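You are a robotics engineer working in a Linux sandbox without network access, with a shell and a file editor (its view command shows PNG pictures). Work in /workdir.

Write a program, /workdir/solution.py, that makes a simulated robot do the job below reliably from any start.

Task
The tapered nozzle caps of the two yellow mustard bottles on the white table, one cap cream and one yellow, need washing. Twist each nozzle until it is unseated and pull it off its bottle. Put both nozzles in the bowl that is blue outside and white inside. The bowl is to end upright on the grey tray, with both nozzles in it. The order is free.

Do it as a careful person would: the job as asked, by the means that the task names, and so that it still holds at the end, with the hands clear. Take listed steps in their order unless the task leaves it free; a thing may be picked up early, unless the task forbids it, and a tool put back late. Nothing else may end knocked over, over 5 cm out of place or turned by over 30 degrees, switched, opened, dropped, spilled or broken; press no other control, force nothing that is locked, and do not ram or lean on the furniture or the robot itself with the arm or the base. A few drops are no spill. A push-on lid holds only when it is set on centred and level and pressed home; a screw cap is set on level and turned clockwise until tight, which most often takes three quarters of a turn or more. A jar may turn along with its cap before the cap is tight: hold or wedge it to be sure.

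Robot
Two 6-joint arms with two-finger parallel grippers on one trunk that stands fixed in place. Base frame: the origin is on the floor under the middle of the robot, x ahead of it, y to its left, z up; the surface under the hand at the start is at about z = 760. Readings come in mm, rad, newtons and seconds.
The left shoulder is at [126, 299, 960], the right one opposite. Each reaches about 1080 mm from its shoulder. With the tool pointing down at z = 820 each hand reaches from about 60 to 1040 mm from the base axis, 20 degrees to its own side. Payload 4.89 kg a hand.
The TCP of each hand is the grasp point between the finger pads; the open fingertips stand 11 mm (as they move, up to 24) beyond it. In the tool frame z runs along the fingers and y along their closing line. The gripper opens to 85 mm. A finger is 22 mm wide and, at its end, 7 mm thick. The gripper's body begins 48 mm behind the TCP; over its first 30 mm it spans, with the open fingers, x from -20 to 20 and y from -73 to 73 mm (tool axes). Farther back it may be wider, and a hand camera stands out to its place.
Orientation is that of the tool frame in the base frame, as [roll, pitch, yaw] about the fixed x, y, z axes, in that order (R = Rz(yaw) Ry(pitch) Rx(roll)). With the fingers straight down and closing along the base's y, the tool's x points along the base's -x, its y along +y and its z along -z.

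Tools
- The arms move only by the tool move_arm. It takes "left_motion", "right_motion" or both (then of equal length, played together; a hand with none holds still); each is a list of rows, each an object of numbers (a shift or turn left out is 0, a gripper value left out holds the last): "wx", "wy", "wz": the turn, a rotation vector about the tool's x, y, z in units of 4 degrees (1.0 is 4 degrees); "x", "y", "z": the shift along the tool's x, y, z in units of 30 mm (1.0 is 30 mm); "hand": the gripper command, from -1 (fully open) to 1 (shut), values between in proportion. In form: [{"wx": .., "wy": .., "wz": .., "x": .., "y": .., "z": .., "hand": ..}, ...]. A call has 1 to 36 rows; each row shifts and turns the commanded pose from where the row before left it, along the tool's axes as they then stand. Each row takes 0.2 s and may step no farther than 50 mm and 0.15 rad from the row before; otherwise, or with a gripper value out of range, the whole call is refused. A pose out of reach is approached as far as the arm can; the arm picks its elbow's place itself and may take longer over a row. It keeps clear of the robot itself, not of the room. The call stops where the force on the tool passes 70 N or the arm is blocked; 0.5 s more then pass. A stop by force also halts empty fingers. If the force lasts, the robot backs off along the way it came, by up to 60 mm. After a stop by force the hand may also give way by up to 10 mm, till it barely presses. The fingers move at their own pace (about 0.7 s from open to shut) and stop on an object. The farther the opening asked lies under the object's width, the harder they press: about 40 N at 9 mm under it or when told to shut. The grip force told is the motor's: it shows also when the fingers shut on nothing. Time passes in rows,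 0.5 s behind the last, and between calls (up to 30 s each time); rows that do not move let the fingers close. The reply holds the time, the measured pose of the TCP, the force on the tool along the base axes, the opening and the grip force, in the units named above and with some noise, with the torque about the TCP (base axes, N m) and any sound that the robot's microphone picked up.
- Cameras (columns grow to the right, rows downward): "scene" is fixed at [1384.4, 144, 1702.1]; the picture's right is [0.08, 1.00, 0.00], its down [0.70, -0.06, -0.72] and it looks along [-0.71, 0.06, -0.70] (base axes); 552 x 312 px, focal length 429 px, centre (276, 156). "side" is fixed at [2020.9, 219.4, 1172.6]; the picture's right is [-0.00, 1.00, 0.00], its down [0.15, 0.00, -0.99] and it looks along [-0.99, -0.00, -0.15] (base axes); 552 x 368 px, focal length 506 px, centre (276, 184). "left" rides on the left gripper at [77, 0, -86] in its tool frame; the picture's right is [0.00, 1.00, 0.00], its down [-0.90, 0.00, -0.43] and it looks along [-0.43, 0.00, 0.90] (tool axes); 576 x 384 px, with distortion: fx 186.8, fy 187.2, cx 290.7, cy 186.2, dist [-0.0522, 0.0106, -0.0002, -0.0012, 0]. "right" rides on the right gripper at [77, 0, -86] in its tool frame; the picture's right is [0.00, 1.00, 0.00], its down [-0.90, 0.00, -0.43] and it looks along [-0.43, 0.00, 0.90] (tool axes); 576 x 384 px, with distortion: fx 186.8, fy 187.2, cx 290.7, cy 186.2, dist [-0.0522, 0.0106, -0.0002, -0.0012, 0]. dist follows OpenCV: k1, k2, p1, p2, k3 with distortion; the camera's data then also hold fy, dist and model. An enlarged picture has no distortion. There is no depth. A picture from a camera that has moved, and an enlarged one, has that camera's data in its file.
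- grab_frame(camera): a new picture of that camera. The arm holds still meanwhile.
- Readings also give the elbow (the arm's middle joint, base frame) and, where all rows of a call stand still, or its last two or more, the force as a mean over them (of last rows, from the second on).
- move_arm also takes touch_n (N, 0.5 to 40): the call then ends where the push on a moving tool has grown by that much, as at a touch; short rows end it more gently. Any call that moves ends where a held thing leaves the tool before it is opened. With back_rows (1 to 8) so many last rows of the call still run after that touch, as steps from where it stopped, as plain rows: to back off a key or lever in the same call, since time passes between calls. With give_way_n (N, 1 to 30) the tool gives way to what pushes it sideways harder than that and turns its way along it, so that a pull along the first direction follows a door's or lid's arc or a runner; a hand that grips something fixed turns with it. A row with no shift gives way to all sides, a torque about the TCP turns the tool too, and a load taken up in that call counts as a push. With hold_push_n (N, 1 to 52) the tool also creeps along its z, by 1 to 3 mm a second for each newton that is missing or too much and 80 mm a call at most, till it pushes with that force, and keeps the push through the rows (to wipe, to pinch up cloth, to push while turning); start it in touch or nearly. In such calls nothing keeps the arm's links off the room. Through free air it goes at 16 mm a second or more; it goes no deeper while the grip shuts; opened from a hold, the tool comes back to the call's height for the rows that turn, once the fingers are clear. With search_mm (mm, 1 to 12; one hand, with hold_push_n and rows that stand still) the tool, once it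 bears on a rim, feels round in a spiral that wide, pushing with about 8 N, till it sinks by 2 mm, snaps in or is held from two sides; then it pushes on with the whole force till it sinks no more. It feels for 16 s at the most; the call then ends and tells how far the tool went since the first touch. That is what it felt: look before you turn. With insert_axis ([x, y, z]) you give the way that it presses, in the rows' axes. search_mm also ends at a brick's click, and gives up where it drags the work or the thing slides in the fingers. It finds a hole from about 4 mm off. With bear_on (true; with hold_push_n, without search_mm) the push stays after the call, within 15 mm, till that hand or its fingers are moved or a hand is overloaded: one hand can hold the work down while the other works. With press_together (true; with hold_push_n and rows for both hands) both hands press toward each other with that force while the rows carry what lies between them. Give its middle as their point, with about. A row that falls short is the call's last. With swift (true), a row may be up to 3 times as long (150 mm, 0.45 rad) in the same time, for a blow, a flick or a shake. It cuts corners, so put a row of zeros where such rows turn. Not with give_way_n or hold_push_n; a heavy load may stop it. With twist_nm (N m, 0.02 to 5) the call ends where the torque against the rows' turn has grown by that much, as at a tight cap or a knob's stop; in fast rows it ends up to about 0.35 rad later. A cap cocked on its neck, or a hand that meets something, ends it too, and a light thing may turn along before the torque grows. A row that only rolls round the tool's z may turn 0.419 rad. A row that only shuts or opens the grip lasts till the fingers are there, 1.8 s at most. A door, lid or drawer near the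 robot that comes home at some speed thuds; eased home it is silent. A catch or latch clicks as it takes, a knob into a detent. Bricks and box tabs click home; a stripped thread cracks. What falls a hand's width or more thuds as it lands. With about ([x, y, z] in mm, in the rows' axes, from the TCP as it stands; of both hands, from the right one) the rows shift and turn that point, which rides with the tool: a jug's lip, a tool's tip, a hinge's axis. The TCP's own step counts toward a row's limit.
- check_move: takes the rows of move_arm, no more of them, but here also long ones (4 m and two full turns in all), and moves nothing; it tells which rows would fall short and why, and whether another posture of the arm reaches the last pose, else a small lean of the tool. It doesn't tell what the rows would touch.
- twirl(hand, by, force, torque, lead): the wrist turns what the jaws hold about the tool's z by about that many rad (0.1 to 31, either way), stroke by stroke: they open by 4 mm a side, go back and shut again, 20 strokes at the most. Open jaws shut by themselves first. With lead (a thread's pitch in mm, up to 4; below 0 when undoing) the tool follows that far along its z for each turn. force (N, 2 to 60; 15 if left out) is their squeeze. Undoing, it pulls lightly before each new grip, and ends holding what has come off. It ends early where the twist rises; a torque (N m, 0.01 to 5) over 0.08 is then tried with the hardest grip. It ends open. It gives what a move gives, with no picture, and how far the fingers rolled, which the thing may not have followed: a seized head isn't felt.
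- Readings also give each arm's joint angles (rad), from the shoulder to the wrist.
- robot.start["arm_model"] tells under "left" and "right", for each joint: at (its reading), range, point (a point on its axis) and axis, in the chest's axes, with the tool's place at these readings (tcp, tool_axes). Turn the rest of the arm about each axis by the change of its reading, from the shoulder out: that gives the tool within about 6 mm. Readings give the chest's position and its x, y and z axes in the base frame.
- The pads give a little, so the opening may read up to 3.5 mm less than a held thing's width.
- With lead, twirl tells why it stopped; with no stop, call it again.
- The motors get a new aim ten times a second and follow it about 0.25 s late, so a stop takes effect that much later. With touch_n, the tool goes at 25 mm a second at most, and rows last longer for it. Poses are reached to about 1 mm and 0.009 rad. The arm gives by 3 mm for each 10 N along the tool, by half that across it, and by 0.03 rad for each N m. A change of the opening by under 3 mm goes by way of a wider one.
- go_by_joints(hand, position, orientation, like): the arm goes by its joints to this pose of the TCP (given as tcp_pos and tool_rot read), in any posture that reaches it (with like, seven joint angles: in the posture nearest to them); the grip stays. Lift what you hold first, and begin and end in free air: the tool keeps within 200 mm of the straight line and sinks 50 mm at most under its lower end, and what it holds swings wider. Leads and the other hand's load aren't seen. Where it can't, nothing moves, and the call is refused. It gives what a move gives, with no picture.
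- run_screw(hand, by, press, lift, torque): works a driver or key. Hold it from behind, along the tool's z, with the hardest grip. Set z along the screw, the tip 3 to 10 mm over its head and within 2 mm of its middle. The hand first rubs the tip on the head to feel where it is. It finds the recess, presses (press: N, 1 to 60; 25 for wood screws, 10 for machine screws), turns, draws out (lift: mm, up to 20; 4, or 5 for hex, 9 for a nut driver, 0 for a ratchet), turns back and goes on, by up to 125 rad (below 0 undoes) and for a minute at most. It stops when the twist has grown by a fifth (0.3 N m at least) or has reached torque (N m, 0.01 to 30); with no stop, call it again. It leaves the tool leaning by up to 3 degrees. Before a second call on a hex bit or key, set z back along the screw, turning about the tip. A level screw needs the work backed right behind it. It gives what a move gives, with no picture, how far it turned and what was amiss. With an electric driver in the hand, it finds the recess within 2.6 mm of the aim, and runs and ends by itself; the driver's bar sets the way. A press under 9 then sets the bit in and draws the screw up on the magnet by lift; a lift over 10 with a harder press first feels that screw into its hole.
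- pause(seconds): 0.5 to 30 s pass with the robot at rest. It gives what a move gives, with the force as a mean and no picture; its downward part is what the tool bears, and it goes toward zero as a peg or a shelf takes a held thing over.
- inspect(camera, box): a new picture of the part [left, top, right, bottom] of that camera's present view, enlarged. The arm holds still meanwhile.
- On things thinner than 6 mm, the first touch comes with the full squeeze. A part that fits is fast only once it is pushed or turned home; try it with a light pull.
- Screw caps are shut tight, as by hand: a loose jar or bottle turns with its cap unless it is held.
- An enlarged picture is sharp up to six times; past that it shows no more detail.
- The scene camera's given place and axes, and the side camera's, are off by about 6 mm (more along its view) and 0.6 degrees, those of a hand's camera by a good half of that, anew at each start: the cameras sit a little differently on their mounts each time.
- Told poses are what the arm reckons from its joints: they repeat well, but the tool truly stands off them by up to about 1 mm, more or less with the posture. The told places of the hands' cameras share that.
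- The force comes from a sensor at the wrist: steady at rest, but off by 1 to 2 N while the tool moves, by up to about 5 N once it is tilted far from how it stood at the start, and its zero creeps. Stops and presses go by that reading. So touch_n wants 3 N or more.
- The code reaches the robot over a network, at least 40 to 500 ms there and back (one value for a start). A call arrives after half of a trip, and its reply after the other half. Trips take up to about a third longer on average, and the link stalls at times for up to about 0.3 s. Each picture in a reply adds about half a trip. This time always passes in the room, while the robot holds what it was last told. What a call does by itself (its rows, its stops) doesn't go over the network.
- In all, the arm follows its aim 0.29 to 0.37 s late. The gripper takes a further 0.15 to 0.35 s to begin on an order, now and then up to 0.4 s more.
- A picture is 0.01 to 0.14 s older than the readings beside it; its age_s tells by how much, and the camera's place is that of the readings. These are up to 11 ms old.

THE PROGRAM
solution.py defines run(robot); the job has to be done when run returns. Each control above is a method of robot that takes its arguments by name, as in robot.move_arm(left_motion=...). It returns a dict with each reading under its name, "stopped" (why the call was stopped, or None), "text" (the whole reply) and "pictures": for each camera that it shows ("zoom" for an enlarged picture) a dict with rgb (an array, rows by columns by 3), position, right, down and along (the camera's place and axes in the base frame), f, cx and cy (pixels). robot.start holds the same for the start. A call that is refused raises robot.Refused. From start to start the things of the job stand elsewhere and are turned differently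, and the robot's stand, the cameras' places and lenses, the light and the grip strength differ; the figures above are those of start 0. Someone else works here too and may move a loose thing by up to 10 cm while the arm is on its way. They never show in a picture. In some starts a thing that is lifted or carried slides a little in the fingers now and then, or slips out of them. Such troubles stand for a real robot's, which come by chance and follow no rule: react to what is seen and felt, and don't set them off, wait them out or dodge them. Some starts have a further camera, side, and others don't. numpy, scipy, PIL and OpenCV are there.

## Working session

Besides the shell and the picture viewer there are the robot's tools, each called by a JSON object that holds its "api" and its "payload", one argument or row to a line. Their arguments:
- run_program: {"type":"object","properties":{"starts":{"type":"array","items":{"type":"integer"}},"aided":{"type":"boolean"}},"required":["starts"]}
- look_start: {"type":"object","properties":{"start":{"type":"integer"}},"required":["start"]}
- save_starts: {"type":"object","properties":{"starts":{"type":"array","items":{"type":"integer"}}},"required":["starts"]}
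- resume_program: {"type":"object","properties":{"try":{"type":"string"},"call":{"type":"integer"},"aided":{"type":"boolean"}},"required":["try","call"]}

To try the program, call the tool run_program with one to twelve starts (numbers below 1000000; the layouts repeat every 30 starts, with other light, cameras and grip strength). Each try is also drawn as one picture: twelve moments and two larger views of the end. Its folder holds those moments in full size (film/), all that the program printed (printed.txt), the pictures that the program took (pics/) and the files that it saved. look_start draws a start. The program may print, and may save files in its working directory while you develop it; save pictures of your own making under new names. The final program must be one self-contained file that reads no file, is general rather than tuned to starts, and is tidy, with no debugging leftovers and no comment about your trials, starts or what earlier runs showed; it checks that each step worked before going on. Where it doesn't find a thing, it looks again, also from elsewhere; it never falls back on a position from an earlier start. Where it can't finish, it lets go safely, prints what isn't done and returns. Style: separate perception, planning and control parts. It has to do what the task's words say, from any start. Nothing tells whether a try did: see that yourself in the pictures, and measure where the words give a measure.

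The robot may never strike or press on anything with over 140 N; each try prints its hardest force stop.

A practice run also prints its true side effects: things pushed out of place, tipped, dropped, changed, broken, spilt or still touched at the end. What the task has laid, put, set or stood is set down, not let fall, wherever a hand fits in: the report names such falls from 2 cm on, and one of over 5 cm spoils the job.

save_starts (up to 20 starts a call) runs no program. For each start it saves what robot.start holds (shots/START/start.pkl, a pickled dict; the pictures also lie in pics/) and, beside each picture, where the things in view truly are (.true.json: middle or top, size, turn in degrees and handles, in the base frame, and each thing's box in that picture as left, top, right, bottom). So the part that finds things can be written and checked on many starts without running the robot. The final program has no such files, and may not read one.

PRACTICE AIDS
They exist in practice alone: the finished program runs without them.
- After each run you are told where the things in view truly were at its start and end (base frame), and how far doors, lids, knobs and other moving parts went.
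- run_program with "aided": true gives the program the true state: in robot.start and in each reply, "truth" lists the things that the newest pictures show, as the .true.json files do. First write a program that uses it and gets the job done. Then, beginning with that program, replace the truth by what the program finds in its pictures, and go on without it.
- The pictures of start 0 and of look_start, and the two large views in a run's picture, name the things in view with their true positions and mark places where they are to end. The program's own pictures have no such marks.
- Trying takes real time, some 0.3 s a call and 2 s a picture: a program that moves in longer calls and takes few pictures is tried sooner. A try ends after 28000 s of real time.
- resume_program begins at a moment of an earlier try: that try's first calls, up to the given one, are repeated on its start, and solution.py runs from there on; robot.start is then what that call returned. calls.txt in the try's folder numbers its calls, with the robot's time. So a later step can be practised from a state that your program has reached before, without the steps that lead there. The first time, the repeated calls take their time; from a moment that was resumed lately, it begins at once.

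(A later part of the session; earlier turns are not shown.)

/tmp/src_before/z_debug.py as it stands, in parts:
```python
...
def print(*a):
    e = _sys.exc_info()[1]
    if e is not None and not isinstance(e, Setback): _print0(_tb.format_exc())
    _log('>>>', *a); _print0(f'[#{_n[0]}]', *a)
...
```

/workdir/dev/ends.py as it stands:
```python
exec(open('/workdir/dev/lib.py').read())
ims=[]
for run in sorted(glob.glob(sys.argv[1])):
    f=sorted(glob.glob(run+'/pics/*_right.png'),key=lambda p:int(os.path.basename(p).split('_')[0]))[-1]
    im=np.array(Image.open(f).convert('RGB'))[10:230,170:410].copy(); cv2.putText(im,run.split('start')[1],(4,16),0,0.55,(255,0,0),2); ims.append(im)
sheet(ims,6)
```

View /tmp/t.png

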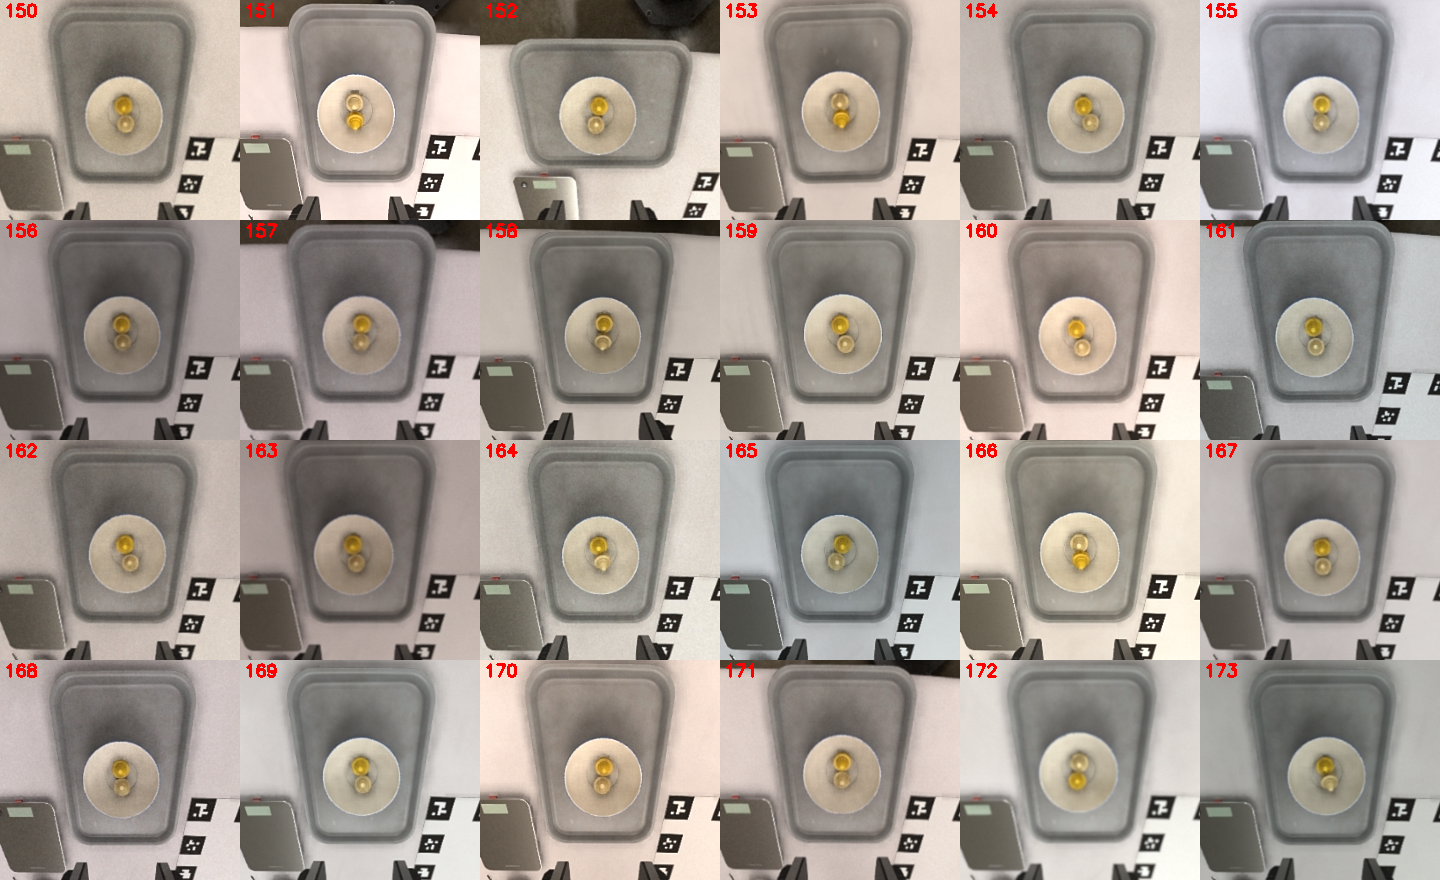

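{"api": "run_program", "payload": {
  "starts": [174,175,176,177,178,179,4391,7724,25069,61003,300458,912347]
}}

```text
start 174: the program ran to its end; ended at 292 s after 176 calls; force stops 0; side effects: none; picture: runs/023_start174/film.png
truly, at the start (base frame, mm): honey mustard bottle middle [558.0, 323.0, 840.0], turned 29.0 degrees; nozzle cap middle [558.0, 323.0, 929.0], turned 29.0 degrees; bowl top [497.0, 8.0, 768.0], turned -100.0 degrees; mustard bottle middle [912.0, 271.0, 843.0], turned 90.0 degrees; nozzle cap middle [912.0, 271.0, 932.0], turned 90.0 degrees; cereal bowl middle [497.0, 8.0, 794.0], turned -100.0 degrees; object tray middle [600.0, -235.0, 771.0], turned 0.0 degrees; marker board middle [905.0, 264.0, 761.0], turned -2.0 degrees
truly, at the end (base frame, mm): honey mustard bottle middle [559.0, 325.0, 840.0], turned 27.0 degrees; nozzle cap middle [577.0, -244.0, 792.0], turned 100.0 degrees; bowl top [595.0, -241.0, 772.0], turned -102.0 degrees; mustard bottle middle [910.0, 272.0, 843.0], turned 93.0 degrees; nozzle cap middle [614.0, -240.0, 795.0], turned 139.0 degrees; cereal bowl middle [595.0, -241.0, 798.0], turned -102.0 degrees; object tray middle [600.0, -235.0, 771.0], turned 0.0 degrees; kitchen scale tare button middle [684.0, -540.0, 779.0], slid to -0.0 (shut 0.0, open 2.0)
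truly, parts that move: kitchen scale tare button slides from 0 (shut) to 2 (open) mm: -0 at the start, -0 to -0 on the way, -0 at the end; scale power button slides from 0 (shut) to 2 (open) mm: -0 at the start, -0 to -0 on the way, -0 at the end
Done: both caps lie in the bowl, and the bowl stands on the tray.

start 175: the program ran to its end; ended at 276 s after 182 calls; force stops 0; side effects: none; picture: runs/023_start175/film.png
truly, at the start (base frame, mm): honey mustard bottle middle [539.0, 320.0, 840.0], turned -9.0 degrees; nozzle cap middle [539.0, 320.0, 929.0], turned -9.0 degrees; bowl top [548.0, 61.0, 768.0], turned 176.0 degrees; mustard bottle middle [912.0, 162.0, 843.0], turned 90.0 degrees; nozzle cap middle [912.0, 162.0, 932.0], turned 90.0 degrees; cereal bowl middle [548.0, 61.0, 794.0], turned 176.0 degrees; object tray middle [600.0, -343.0, 771.0], turned 0.0 degrees
truly, at the end (base frame, mm): honey mustard bottle middle [538.0, 320.0, 840.0], turned -9.0 degrees; nozzle cap middle [619.0, -352.0, 793.0], turned 53.0 degrees; bowl top [599.0, -351.0, 772.0], turned 176.0 degrees; mustard bottle middle [913.0, 164.0, 843.0], turned 92.0 degrees; nozzle cap middle [584.0, -350.0, 789.0], turned 169.0 degrees; cereal bowl middle [599.0, -351.0, 798.0], turned 176.0 degrees; object tray middle [600.0, -343.0, 771.0], turned 0.0 degrees; scale power button middle [658.0, -593.0, 770.0], slid to -0.0 (shut 0.0, open 2.0); kitchen scale tare button middle [684.0, -648.0, 779.0], slid to -0.0 (shut 0.0, open 2.0)
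truly, parts that move: scale power button slides from 0 (shut) to 2 (open) mm: -0 at the start, -0 to -0 on the way, -0 at the end; kitchen scale tare button slides from 0 (shut) to 2 (open) mm: -0 at the start, -0 to -0 on the way, -0 at the end
Done: both caps lie in the bowl, and the bowl stands on the tray.

start 176: the program ran to its end; ended at 375 s after 210 calls; force stops 0; side effects: none; picture: runs/023_start176/film.png
truly, at the start (base frame, mm): honey mustard bottle middle [483.0, 688.0, 840.0], turned -164.0 degrees; nozzle cap middle [483.0, 688.0, 929.0], turned -164.0 degrees; bowl top [584.0, 139.0, 768.0], turned -107.0 degrees; mustard bottle middle [912.0, 382.0, 843.0], turned 90.0 degrees; nozzle cap middle [912.0, 382.0, 932.0], turned 90.0 degrees; cereal bowl middle [584.0, 139.0, 794.0], turned -107.0 degrees; object tray middle [600.0, -124.0, 771.0], turned 0.0 degrees
truly, at the end (base frame, mm): honey mustard bottle middle [483.0, 688.0, 840.0], turned -165.0 degrees; nozzle cap middle [610.0, -121.0, 794.0], turned 81.0 degrees; bowl top [592.0, -126.0, 772.0], turned -107.0 degrees; mustard bottle middle [908.0, 381.0, 843.0], turned 92.0 degrees; nozzle cap middle [573.0, -133.0, 793.0], turned 178.0 degrees; cereal bowl middle [592.0, -126.0, 798.0], turned -107.0 degrees; object tray middle [600.0, -124.0, 771.0], turned 0.0 degrees; kitchen scale tare button middle [684.0, -429.0, 779.0], slid to -0.0 (shut 0.0, open 2.0)
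truly, parts that move: kitchen scale tare button slides from 0 (shut) to 2 (open) mm: -0 at the start, -0 to -0 on the way, -0 at the end; scale power button slides from 0 (shut) to 2 (open) mm: -0 at the start, -0 to -0 on the way, -0 at the end
Setback in uncap: the bottle is no longer where it was seen
Done: both caps lie in the bowl, and the bowl stands on the tray.

start 177: the program ran to its end; ended at 366 s after 209 calls; force stops 0; side effects: none; picture: runs/023_start177/film.png
truly, at the start (base frame, mm): honey mustard bottle middle [494.0, 697.0, 840.0], turned -168.0 degrees; nozzle cap middle [494.0, 697.0, 929.0], turned -168.0 degrees; bowl top [495.0, 308.0, 768.0], turned -64.0 degrees; mustard bottle middle [912.0, 376.0, 843.0], turned 90.0 degrees; nozzle cap middle [912.0, 376.0, 932.0], turned 90.0 degrees; cereal bowl middle [495.0, 308.0, 794.0], turned -64.0 degrees; object tray middle [543.0, -128.0, 771.0], turned -3.0 degrees
truly, at the end (base frame, mm): honey mustard bottle middle [493.0, 697.0, 840.0], turned -168.0 degrees; nozzle cap middle [561.0, -123.0, 794.0], turned -98.0 degrees; bowl top [542.0, -127.0, 772.0], turned -66.0 degrees; mustard bottle middle [912.0, 375.0, 843.0], turned 90.0 degrees; nozzle cap middle [526.0, -129.0, 791.0], turned 175.0 degrees; cereal bowl middle [542.0, -127.0, 798.0], turned -66.0 degrees; object tray middle [543.0, -128.0, 771.0], turned -3.0 degrees; kitchen scale tare button middle [684.0, -435.0, 779.0], slid to -0.0 (shut 0.0, open 2.0)
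truly, parts that move: kitchen scale tare button slides from 0 (shut) to 2 (open) mm: -0 at the start, -0 to -0 on the way, -0 at the end; scale power button slides from 0 (shut) to 2 (open) mm: -0 at the start, -0 to -0 on the way, -0 at the end
Setback in move_bowl: the bowl is no longer where it was seen
Done: both caps lie in the bowl, and the bowl stands on the tray.

start 178: the program ran to its end; ended at 302 s after 185 calls; force stops 0; side effects: none; picture: runs/023_start178/film.png
truly, at the start (base frame, mm): honey mustard bottle middle [495.0, 546.0, 840.0], turned 88.0 degrees; nozzle cap middle [495.0, 546.0, 929.0], turned 88.0 degrees; bowl top [486.0, 227.0, 768.0], turned 127.0 degrees; mustard bottle middle [912.0, 233.0, 843.0], turned 90.0 degrees; nozzle cap middle [912.0, 233.0, 932.0], turned 90.0 degrees; cereal bowl middle [486.0, 227.0, 794.0], turned 127.0 degrees; object tray middle [600.0, -272.0, 771.0], turned 0.0 degrees
truly, at the end (base frame, mm): honey mustard bottle middle [494.0, 545.0, 840.0], turned 88.0 degrees; nozzle cap middle [611.0, -265.0, 794.0], turned 154.0 degrees; bowl top [592.0, -267.0, 772.0], turned 127.0 degrees; mustard bottle middle [906.0, 230.0, 843.0], turned 91.0 degrees; nozzle cap middle [576.0, -268.0, 789.0], turned 161.0 degrees; cereal bowl middle [592.0, -267.0, 798.0], turned 127.0 degrees; object tray middle [600.0, -272.0, 771.0], turned 0.0 degrees; kitchen scale tare button middle [684.0, -577.0, 779.0], slid to -0.0 (shut 0.0, open 2.0)
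truly, parts that move: kitchen scale tare button slides from 0 (shut) to 2 (open) mm: -0 at the start, -0 to -0 on the way, -0 at the end; scale power button slides from 0 (shut) to 2 (open) mm: -0 at the start, -0 to -0 on the way, -0 at the end
Done: both caps lie in the bowl, and the bowl stands on the tray.

start 179: the program ran to its end; ended at 323 s after 194 calls; force stops 0; side effects: none; picture: runs/023_start179/film.png
truly, at the start (base frame, mm): honey mustard bottle middle [542.0, 574.0, 840.0], turned -148.0 degrees; nozzle cap middle [542.0, 574.0, 929.0], turned -148.0 degrees; bowl top [528.0, 356.0, 768.0], turned 160.0 degrees; mustard bottle middle [962.0, 393.0, 843.0], turned 90.0 degrees; nozzle cap middle [962.0, 393.0, 932.0], turned 90.0 degrees; cereal bowl middle [528.0, 356.0, 794.0], turned 160.0 degrees; object tray middle [650.0, -113.0, 771.0], turned 0.0 degrees
truly, at the end (base frame, mm): honey mustard bottle middle [538.0, 572.0, 840.0], turned -151.0 degrees; nozzle cap middle [667.0, -98.0, 792.0], turned -74.0 degrees; bowl top [651.0, -103.0, 772.0], turned 136.0 degrees; mustard bottle middle [962.0, 390.0, 843.0], turned 91.0 degrees; nozzle cap middle [633.0, -105.0, 792.0], turned 148.0 degrees; cereal bowl middle [651.0, -103.0, 798.0], turned 136.0 degrees; object tray middle [650.0, -113.0, 771.0], turned 0.0 degrees; kitchen scale tare button middle [734.0, -418.0, 779.0], slid to -0.0 (shut 0.0, open 2.0)
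truly, parts that move: kitchen scale tare button slides from 0 (shut) to 2 (open) mm: -0 at the start, -0 to -0 on the way, -0 at the end; scale power button slides from 0 (shut) to 2 (open) mm: -0 at the start, -0 to -0 on the way, -0 at the end
Done: both caps lie in the bowl, and the bowl stands on the tray.

start 4391: the program ran to its end; ended at 329 s after 199 calls; force stops 0; side effects: none; picture: runs/023_start4391/film.png
truly, at the start (base frame, mm): honey mustard bottle middle [487.0, 559.0, 840.0], turned 19.0 degrees; nozzle cap middle [487.0, 559.0, 929.0], turned 19.0 degrees; bowl top [578.0, 366.0, 768.0], turned -117.0 degrees; mustard bottle middle [912.0, 358.0, 843.0], turned 90.0 degrees; nozzle cap middle [912.0, 358.0, 932.0], turned 90.0 degrees; cereal bowl middle [578.0, 366.0, 794.0], turned -117.0 degrees; object tray middle [555.0, -150.0, 771.0], turned 1.0 degrees
truly, at the end (base frame, mm): honey mustard bottle middle [491.0, 556.0, 840.0], turned 18.0 degrees; nozzle cap middle [571.0, -159.0, 795.0], turned -93.0 degrees; bowl top [549.0, -160.0, 772.0], turned -116.0 degrees; mustard bottle middle [909.0, 359.0, 843.0], turned 92.0 degrees; nozzle cap middle [535.0, -166.0, 789.0], turned -179.0 degrees; cereal bowl middle [549.0, -160.0, 798.0], turned -116.0 degrees; object tray middle [555.0, -150.0, 771.0], turned 1.0 degrees; kitchen scale tare button middle [684.0, -453.0, 779.0], slid to -0.0 (shut 0.0, open 2.0)
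truly, parts that move: kitchen scale tare button slides from 0 (shut) to 2 (open) mm: -0 at the start, -0 to -0 on the way, -0 at the end; scale power button slides from 0 (shut) to 2 (open) mm: -0 at the start, -0 to -0 on the way, -0 at the end
Done: both caps lie in the bowl, and the bowl stands on the tray.

start 7724: the program ran to its end; ended at 352 s after 192 calls; force stops 0; side effects: none; picture: runs/023_start7724/film.png
truly, at the start (base frame, mm): honey mustard bottle middle [580.0, 541.0, 840.0], turned -51.0 degrees; nozzle cap middle [580.0, 541.0, 929.0], turned -51.0 degrees; bowl top [637.0, 364.0, 768.0], turned -62.0 degrees; mustard bottle middle [962.0, 395.0, 843.0], turned 90.0 degrees; nozzle cap middle [962.0, 395.0, 932.0], turned 90.0 degrees; cereal bowl middle [637.0, 364.0, 794.0], turned -62.0 degrees; object tray middle [650.0, -110.0, 771.0], turned 0.0 degrees
truly, at the end (base frame, mm): honey mustard bottle middle [580.0, 544.0, 840.0], turned -52.0 degrees; nozzle cap middle [671.0, -106.0, 794.0], turned 27.0 degrees; bowl top [649.0, -110.0, 772.0], turned -91.0 degrees; mustard bottle middle [958.0, 392.0, 843.0], turned 93.0 degrees; nozzle cap middle [635.0, -114.0, 789.0], turned 148.0 degrees; cereal bowl middle [649.0, -110.0, 798.0], turned -91.0 degrees; object tray middle [650.0, -110.0, 771.0], turned 0.0 degrees; kitchen scale tare button middle [734.0, -415.0, 779.0], slid to -0.0 (shut 0.0, open 2.0)
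truly, parts that move: kitchen scale tare button slides from 0 (shut) to 2 (open) mm: -0 at the start, -0 to -0 on the way, -0 at the end; scale power button slides from 0 (shut) to 2 (open) mm: -0 at the start, -0 to -0 on the way, -0 at the end
Done: both caps lie in the bowl, and the bowl stands on the tray.

start 25069: the program ran to its end; ended at 315 s after 190 calls; force stops 0; side effects: none; picture: runs/023_start25069/film.png
truly, at the start (base frame, mm): honey mustard bottle middle [530.0, 712.0, 840.0], turned 33.0 degrees; nozzle cap middle [530.0, 712.0, 929.0], turned 33.0 degrees; bowl top [487.0, 215.0, 768.0], turned -63.0 degrees; mustard bottle middle [912.0, 340.0, 843.0], turned 90.0 degrees; nozzle cap middle [912.0, 340.0, 932.0], turned 90.0 degrees; cereal bowl middle [487.0, 215.0, 794.0], turned -63.0 degrees; object tray middle [600.0, -166.0, 771.0], turned 0.0 degrees
truly, at the end (base frame, mm): honey mustard bottle middle [527.0, 710.0, 840.0], turned 33.0 degrees; nozzle cap middle [622.0, -166.0, 794.0], turned 111.0 degrees; bowl top [600.0, -168.0, 772.0], turned -62.0 degrees; mustard bottle middle [910.0, 338.0, 843.0], turned 93.0 degrees; nozzle cap middle [587.0, -172.0, 789.0], turned 171.0 degrees; cereal bowl middle [600.0, -168.0, 798.0], turned -62.0 degrees; object tray middle [600.0, -166.0, 771.0], turned 0.0 degrees; kitchen scale tare button middle [684.0, -471.0, 779.0], slid to -0.0 (shut 0.0, open 2.0)
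truly, parts that move: kitchen scale tare button slides from 0 (shut) to 2 (open) mm: -0 at the start, -0 to -0 on the way, -0 at the end; scale power button slides from 0 (shut) to 2 (open) mm: -0 at the start, -0 to -0 on the way, -0 at the end
Done: both caps lie in the bowl, and the bowl stands on the tray.

start 61003: the program ran to its end; ended at 341 s after 199 calls; force stops 0; side effects: none; picture: runs/023_start61003/film.png
truly, at the start (base frame, mm): honey mustard bottle middle [472.0, 463.0, 840.0], turned -144.0 degrees; nozzle cap middle [472.0, 463.0, 929.0], turned -144.0 degrees; bowl top [513.0, 201.0, 768.0], turned -160.0 degrees; mustard bottle middle [912.0, 336.0, 843.0], turned 90.0 degrees; nozzle cap middle [912.0, 336.0, 932.0], turned 90.0 degrees; cereal bowl middle [513.0, 201.0, 794.0], turned -160.0 degrees; object tray middle [600.0, -169.0, 771.0], turned 0.0 degrees
truly, at the end (base frame, mm): honey mustard bottle middle [472.0, 464.0, 840.0], turned -138.0 degrees; nozzle cap middle [612.0, -172.0, 795.0], turned -56.0 degrees; bowl top [590.0, -175.0, 772.0], turned -157.0 degrees; mustard bottle middle [903.0, 333.0, 843.0], turned 92.0 degrees; nozzle cap middle [576.0, -178.0, 789.0], turned 176.0 degrees; cereal bowl middle [590.0, -175.0, 798.0], turned -157.0 degrees; object tray middle [600.0, -169.0, 771.0], turned 0.0 degrees; kitchen scale tare button middle [684.0, -474.0, 779.0], slid to -0.0 (shut 0.0, open 2.0)
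truly, parts that move: kitchen scale tare button slides from 0 (shut) to 2 (open) mm: -0 at the start, -0 to -0 on the way, -0 at the end; scale power button slides from 0 (shut) to 2 (open) mm: -0 at the start, -0 to -0 on the way, -0 at the end
Setback in uncap: the bottle is no longer where it was seen
Done: both caps lie in the bowl, and the bowl stands on the tray.

start 300458: the program ran to its end; ended at 281 s after 185 calls; force stops 0; side effects: none; picture: runs/023_start300458/film.png
truly, at the start (base frame, mm): honey mustard bottle middle [504.0, 535.0, 840.0], turned 74.0 degrees; nozzle cap middle [504.0, 535.0, 929.0], turned 74.0 degrees; bowl top [545.0, 28.0, 768.0], turned -24.0 degrees; mustard bottle middle [927.0, 196.0, 843.0], turned 90.0 degrees; nozzle cap middle [927.0, 196.0, 932.0], turned 90.0 degrees; cereal bowl middle [545.0, 28.0, 794.0], turned -24.0 degrees; object tray middle [615.0, -310.0, 771.0], turned 0.0 degrees
truly, at the end (base frame, mm): honey mustard bottle middle [506.0, 535.0, 840.0], turned 73.0 degrees; nozzle cap middle [634.0, -306.0, 794.0], turned 131.0 degrees; bowl top [614.0, -306.0, 772.0], turned -32.0 degrees; mustard bottle middle [922.0, 196.0, 843.0], turned 91.0 degrees; nozzle cap middle [596.0, -303.0, 792.0], turned 161.0 degrees; cereal bowl middle [614.0, -306.0, 798.0], turned -32.0 degrees; object tray middle [615.0, -310.0, 771.0], turned 0.0 degrees; kitchen scale tare button middle [699.0, -615.0, 779.0], slid to -0.0 (shut 0.0, open 2.0)
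truly, parts that move: kitchen scale tare button slides from 0 (shut) to 2 (open) mm: -0 at the start, -0 to -0 on the way, -0 at the end; scale power button slides from 0 (shut) to 2 (open) mm: -0 at the start, -0 to -0 on the way, -0 at the end
Done: both caps lie in the bowl, and the bowl stands on the tray.

start 912347: the program ran to its end; ended at 297 s after 185 calls; force stops 0; side effects: none; picture: runs/023_start912347/film.png
truly, at the start (base frame, mm): honey mustard bottle middle [506.0, 651.0, 840.0], turned 147.0 degrees; nozzle cap middle [506.0, 651.0, 929.0], turned 147.0 degrees; bowl top [480.0, 77.0, 768.0], turned -81.0 degrees; mustard bottle middle [912.0, 302.0, 843.0], turned 90.0 degrees; nozzle cap middle [912.0, 302.0, 932.0], turned 90.0 degrees; cereal bowl middle [480.0, 77.0, 794.0], turned -81.0 degrees; object tray middle [600.0, -204.0, 771.0], turned 0.0 degrees
truly, at the end (base frame, mm): honey mustard bottle middle [504.0, 655.0, 840.0], turned 145.0 degrees; nozzle cap middle [619.0, -215.0, 793.0], turned -146.0 degrees; bowl top [600.0, -215.0, 772.0], turned -79.0 degrees; mustard bottle middle [912.0, 307.0, 843.0], turned 91.0 degrees; nozzle cap middle [584.0, -216.0, 789.0], turned 176.0 degrees; cereal bowl middle [600.0, -215.0, 798.0], turned -79.0 degrees; object tray middle [600.0, -204.0, 771.0], turned 0.0 degrees; kitchen scale tare button middle [684.0, -509.0, 779.0], slid to -0.0 (shut 0.0, open 2.0); scale power button middle [658.0, -454.0, 770.0], slid to -0.0 (shut 0.0, open 2.0)
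truly, parts that move: kitchen scale tare button slides from 0 (shut) to 2 (open) mm: -0 at the start, -0 to -0 on the way, -0 at the end; scale power button slides from 0 (shut) to 2 (open) mm: -0 at the start, -0 to -0 on the way, -0 at the end
Done: both caps lie in the bowl, and the bowl stands on the tray.
```

View /workdir/runs/022_start165/film.png

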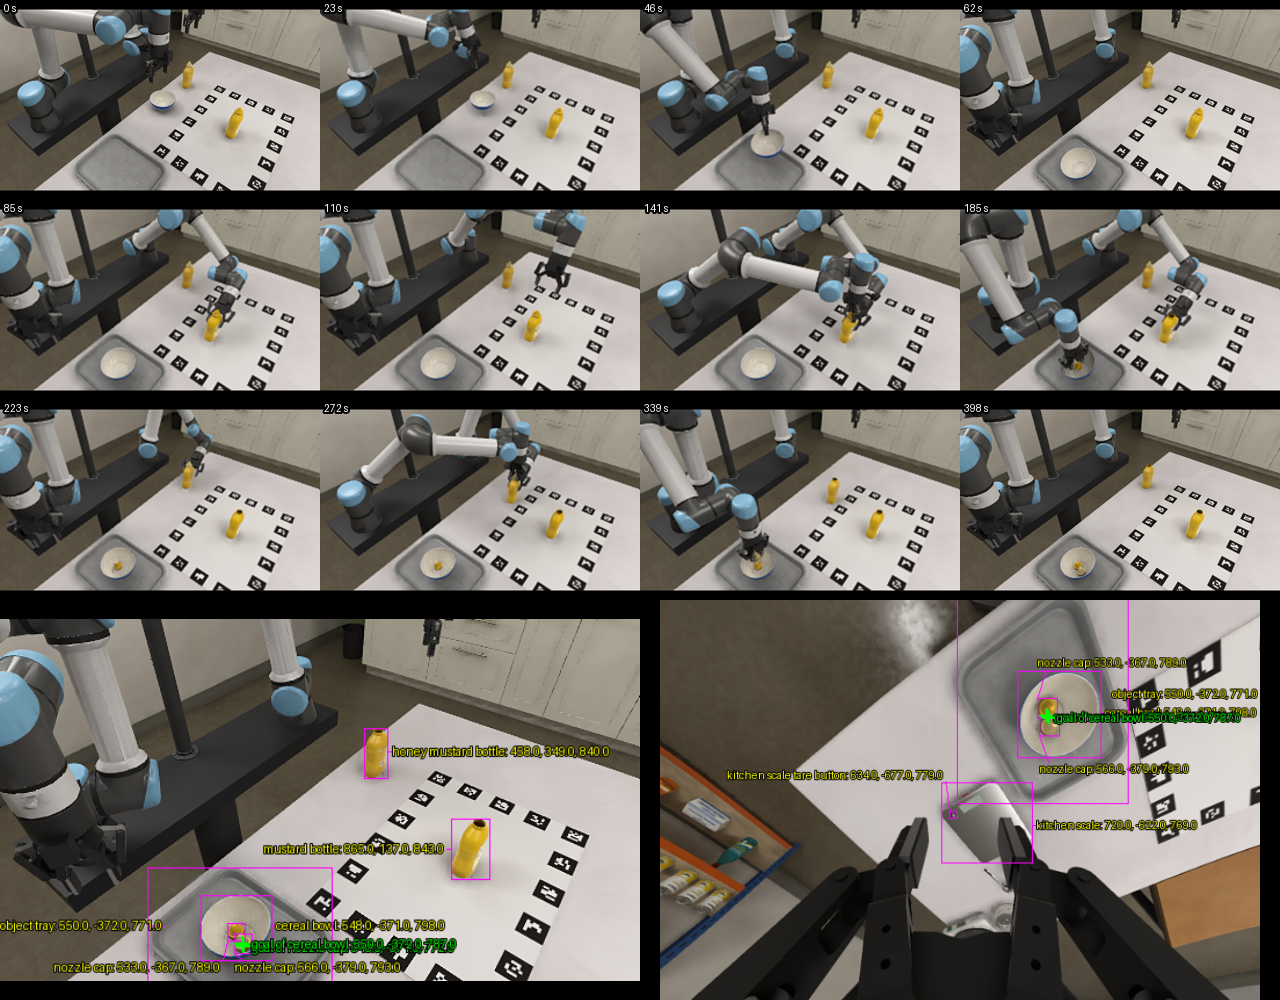

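```bash
cd /workdir && ls runs/022_start165 && head -c 700 runs/022_start165/calls.txt && grep -n -i "left the tool\|thud" runs/022_start165/calls.txt runs/022_start171/calls.txt | cut -c1-400
```

```text
calls.txt
film
film.png
pics
printed.txt
solution.py
1 0.9 s check_move
2 4.6 s move_arm
3 4.7 s check_move
4 7.7 s move_arm
5 7.8 s grab_frame
6 8.2 s check_move
7 12.0 s move_arm
8 12.1 s grab_frame
9 12.8 s check_move
10 14.7 s move_arm
11 14.8 s grab_frame
12 15.5 s grab_frame
13 16.6 s check_move
14 18.8 s move_arm
15 18.9 s check_move
16 22.6 s move_arm
17 22.8 s grab_frame
18 24.5 s move_arm
19 24.6 s check_move
20 26.5 s move_arm
21 26.6 s grab_frame
22 28.1 s move_arm
23 28.2 s grab_frame
24 30.9 s move_arm
25 32.6 s move_arm
26 32.7 s check_move
27 34.1 s move_arm
28 35.6 s move_arm
29 36.7 s move_arm
30 37.9 s move_arm
31 39.0 s move_arm
32 40.1 s move_arm
33 41.3 s move_arm
34 42.5 s move_arm
35 43.6 s move_arm
36 44.7 s move_arm
3
```

```bash
cd /workdir && export OMP_NUM_THREADS=1 OPENBLAS_NUM_THREADS=1 && python3 dev/ends.py 'runs/023_*' && cp /tmp/t.png /tmp/ends23.png && python3 - <<'E'
import glob,re,os
from PIL import Image, ImageDraw
ims=[]
for s in (165,171):
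    d=f'runs/022_start{s}'
    calls=[l.split() for l in open(d+'/calls.txt')]
    grabs=[(int(c[0]),float(c[1])) for c in calls if c[3]=='grab_frame']
    pics=sorted(glob.glob(d+'/pics/*.png'))
    pics=[p for p in pics if not os.path.basename(p).startswith('000')]
    print(s,len(grabs),len(pics),[os.path.basename(p) for p in pics[-16:]], grabs[-16:])
    ims+= [(s,p) for p in pics[-16:-4]]
W,H=288,192
sh=Image.new('RGB',(W*6,H*4))
for i,(s,p) in enumerate(ims):
    im=Image.open(p).convert('RGB').resize((W,H)); ImageDraw.Draw(im).text((2,2),f'{s} {os.path.basename(p)}',fill=(255,0,0)); sh.paste(im,((i%6)*W,(i//6)*H))
sh.save('/tmp/drops.png')
E
cat runs/021_*/printed.txt runs/022_*/printed.txt runs/023_*/printed.txt | cut -c1-70 | sort | uniq -c; for k in "slid" "no longer" "left the tool"; do echo "$k: $(grep -l "$k" runs/02[123]_*/printed.txt | sed 's/.*start//;s/\/.*//' | tr '\n' ' ')"; done
```

```text
165 49 49 ['226_left.png', '230_right.png', '233_right.png', '239_right.png', '242_right.png', '245_right.png', '248_right.png', '259_right.png', '267_right.png', '270_scene.png', '274_left.png', '278_left.png', '280_left.png', '282_left.png', '296_left.png', '299_right.png'] [(196, 290.1), (200, 295.2), (203, 297.3), (208, 304.6), (211, 308.9), (214, 313.3), (217, 317.6), (226, 338.7), (234, 352.4), (237, 355.1), (241, 361.5), (245, 364.6), (247, 366.8), (249, 370.8), (262, 387.3), (265, 390.1)]
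171 50 50 ['213_left.png', '215_left.png', '218_left.png', '231_left.png', '234_right.png', '237_scene.png', '240_left.png', '244_left.png', '246_left.png', '248_left.png', '262_right.png', '264_right.png', '282_right.png', '290_scene.png', '301_left.png', '304_right.png'] [(182, 268.8), (184, 271.1), (186, 274.9), (198, 290.8), (201, 293.6), (204, 296.7), (207, 302.2), (211, 305.3), (213, 307.6), (215, 311.5), (227, 332.6), (229, 335.2), (245, 375.2), (253, 390.7), (264, 406.4), (267, 409.4)]
     36 Done: both caps lie in the bowl, and the bowl stands on the tray.
      3 Setback in move_bowl: the bowl is no longer where it was seen
      2 Setback in move_bowl: the bowl slid in the fingers
      5 Setback in uncap: the bottle is no longer where it was seen
      4 Setback in uncap: the bottle slid in the fingers
      1 Setback in uncap: the right hand was stopped: stopped in row 14 (right
      1 Setback in uncap: the right hand was stopped: stopped in row 16 (right
slid: 154 158 161 163 165 171 
no longer: 151 154 157 159 163 176 177 61003 
left the tool: 165 171 
```

View /tmp/ends23.png

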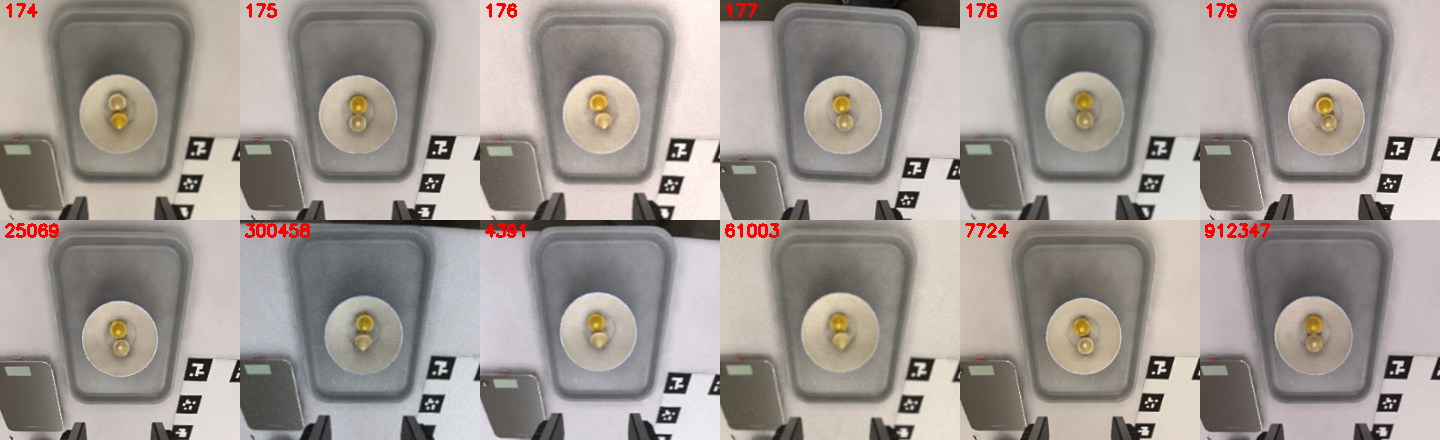

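View /tmp/drops.png

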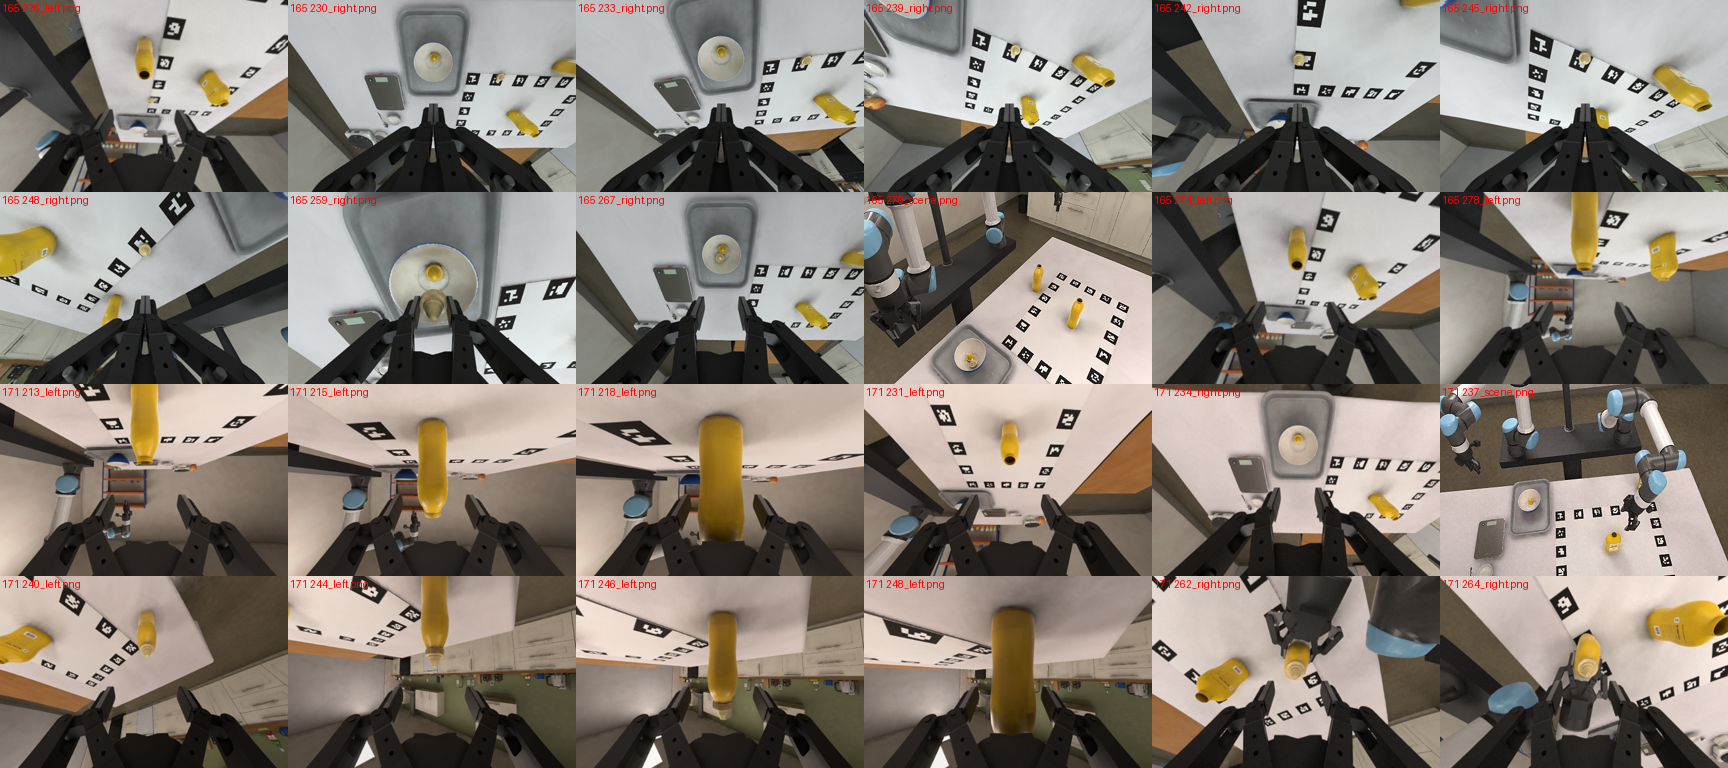

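```bash
cd /workdir && python3 - <<'E'
import glob,os
from PIL import Image, ImageDraw
pics=[p for p in sorted(glob.glob('runs/022_start171/pics/*.png')) if not os.path.basename(p).startswith('000')][-28:-16]
W,H=288,192
sh=Image.new('RGB',(W*6,H*2))
for i,p in enumerate(pics):
    im=Image.open(p).convert('RGB').resize((W,H)); ImageDraw.Draw(im).text((2,2),os.path.basename(p),fill=(255,0,0)); sh.paste(im,((i%6)*W,(i//6)*H))
sh.save('/tmp/drops.png')
E
md5sum solution.py runs/021_start150/solution.py runs/023_start174/solution.py; sed -n 1,40p solution.py; echo ...; grep -n -i -E "\b(trial|start [0-9]|run [0-9]|earlier|todo|tuned|practice|truth|debug|pickle)\b|open\(|print\(|imwrite|\.save\(" solution.py; python3 -m pyflakes solution.py 2>/dev/null
```

```text
22c87f202bb617e2aeedf78fc7a45db6  solution.py
22c87f202bb617e2aeedf78fc7a45db6  runs/021_start150/solution.py
22c87f202bb617e2aeedf78fc7a45db6  runs/023_start174/solution.py
"""Unscrews the nozzle caps of two mustard bottles and leaves them in the bowl, with the bowl on the tray.

The bowl goes onto the tray first. Then the left hand holds each bottle in turn while the right hand twists its
cap off and sets it down in the bowl, and the bottle is stood back where it was. After each step the hands'
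cameras check how things stand, and whatever is amiss is done again.

Parts: geometry, the things of the job, perception, planning, control, and the job that ties them together.
Lengths are in mm and angles in radians, in the robot's base frame.
"""

import collections
import copy
import functools
import math
from dataclasses import dataclass, replace
from itertools import chain, islice

import cv2
import numpy as np
from scipy.optimize import least_squares
from scipy.spatial.transform import Rotation

# ======================================================================================
# Geometry
# ======================================================================================

UP = np.array([0.0, 0.0, 1.0])
rad = math.radians


def norm(v):
    return float(np.linalg.norm(v))


def wrap(angle, period=2 * math.pi):
    return (angle + period / 2) % period - period / 2


def heading(angle):
    return np.array([math.cos(angle), math.sin(angle), 0.0])
...
1833:            print(f"Setback in {step.__name__}: {trouble}")
1864:        print("Not done: " + "; ".join(left_over))
1866:        print("Done: both caps lie in the bowl, and the bowl stands on the tray.")
```

View /tmp/drops.png

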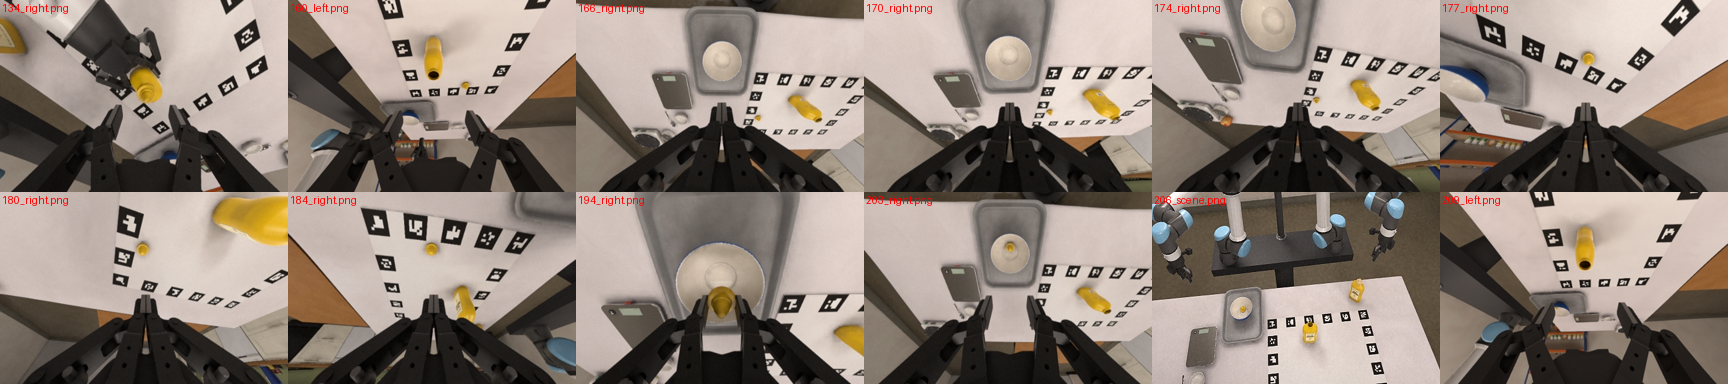

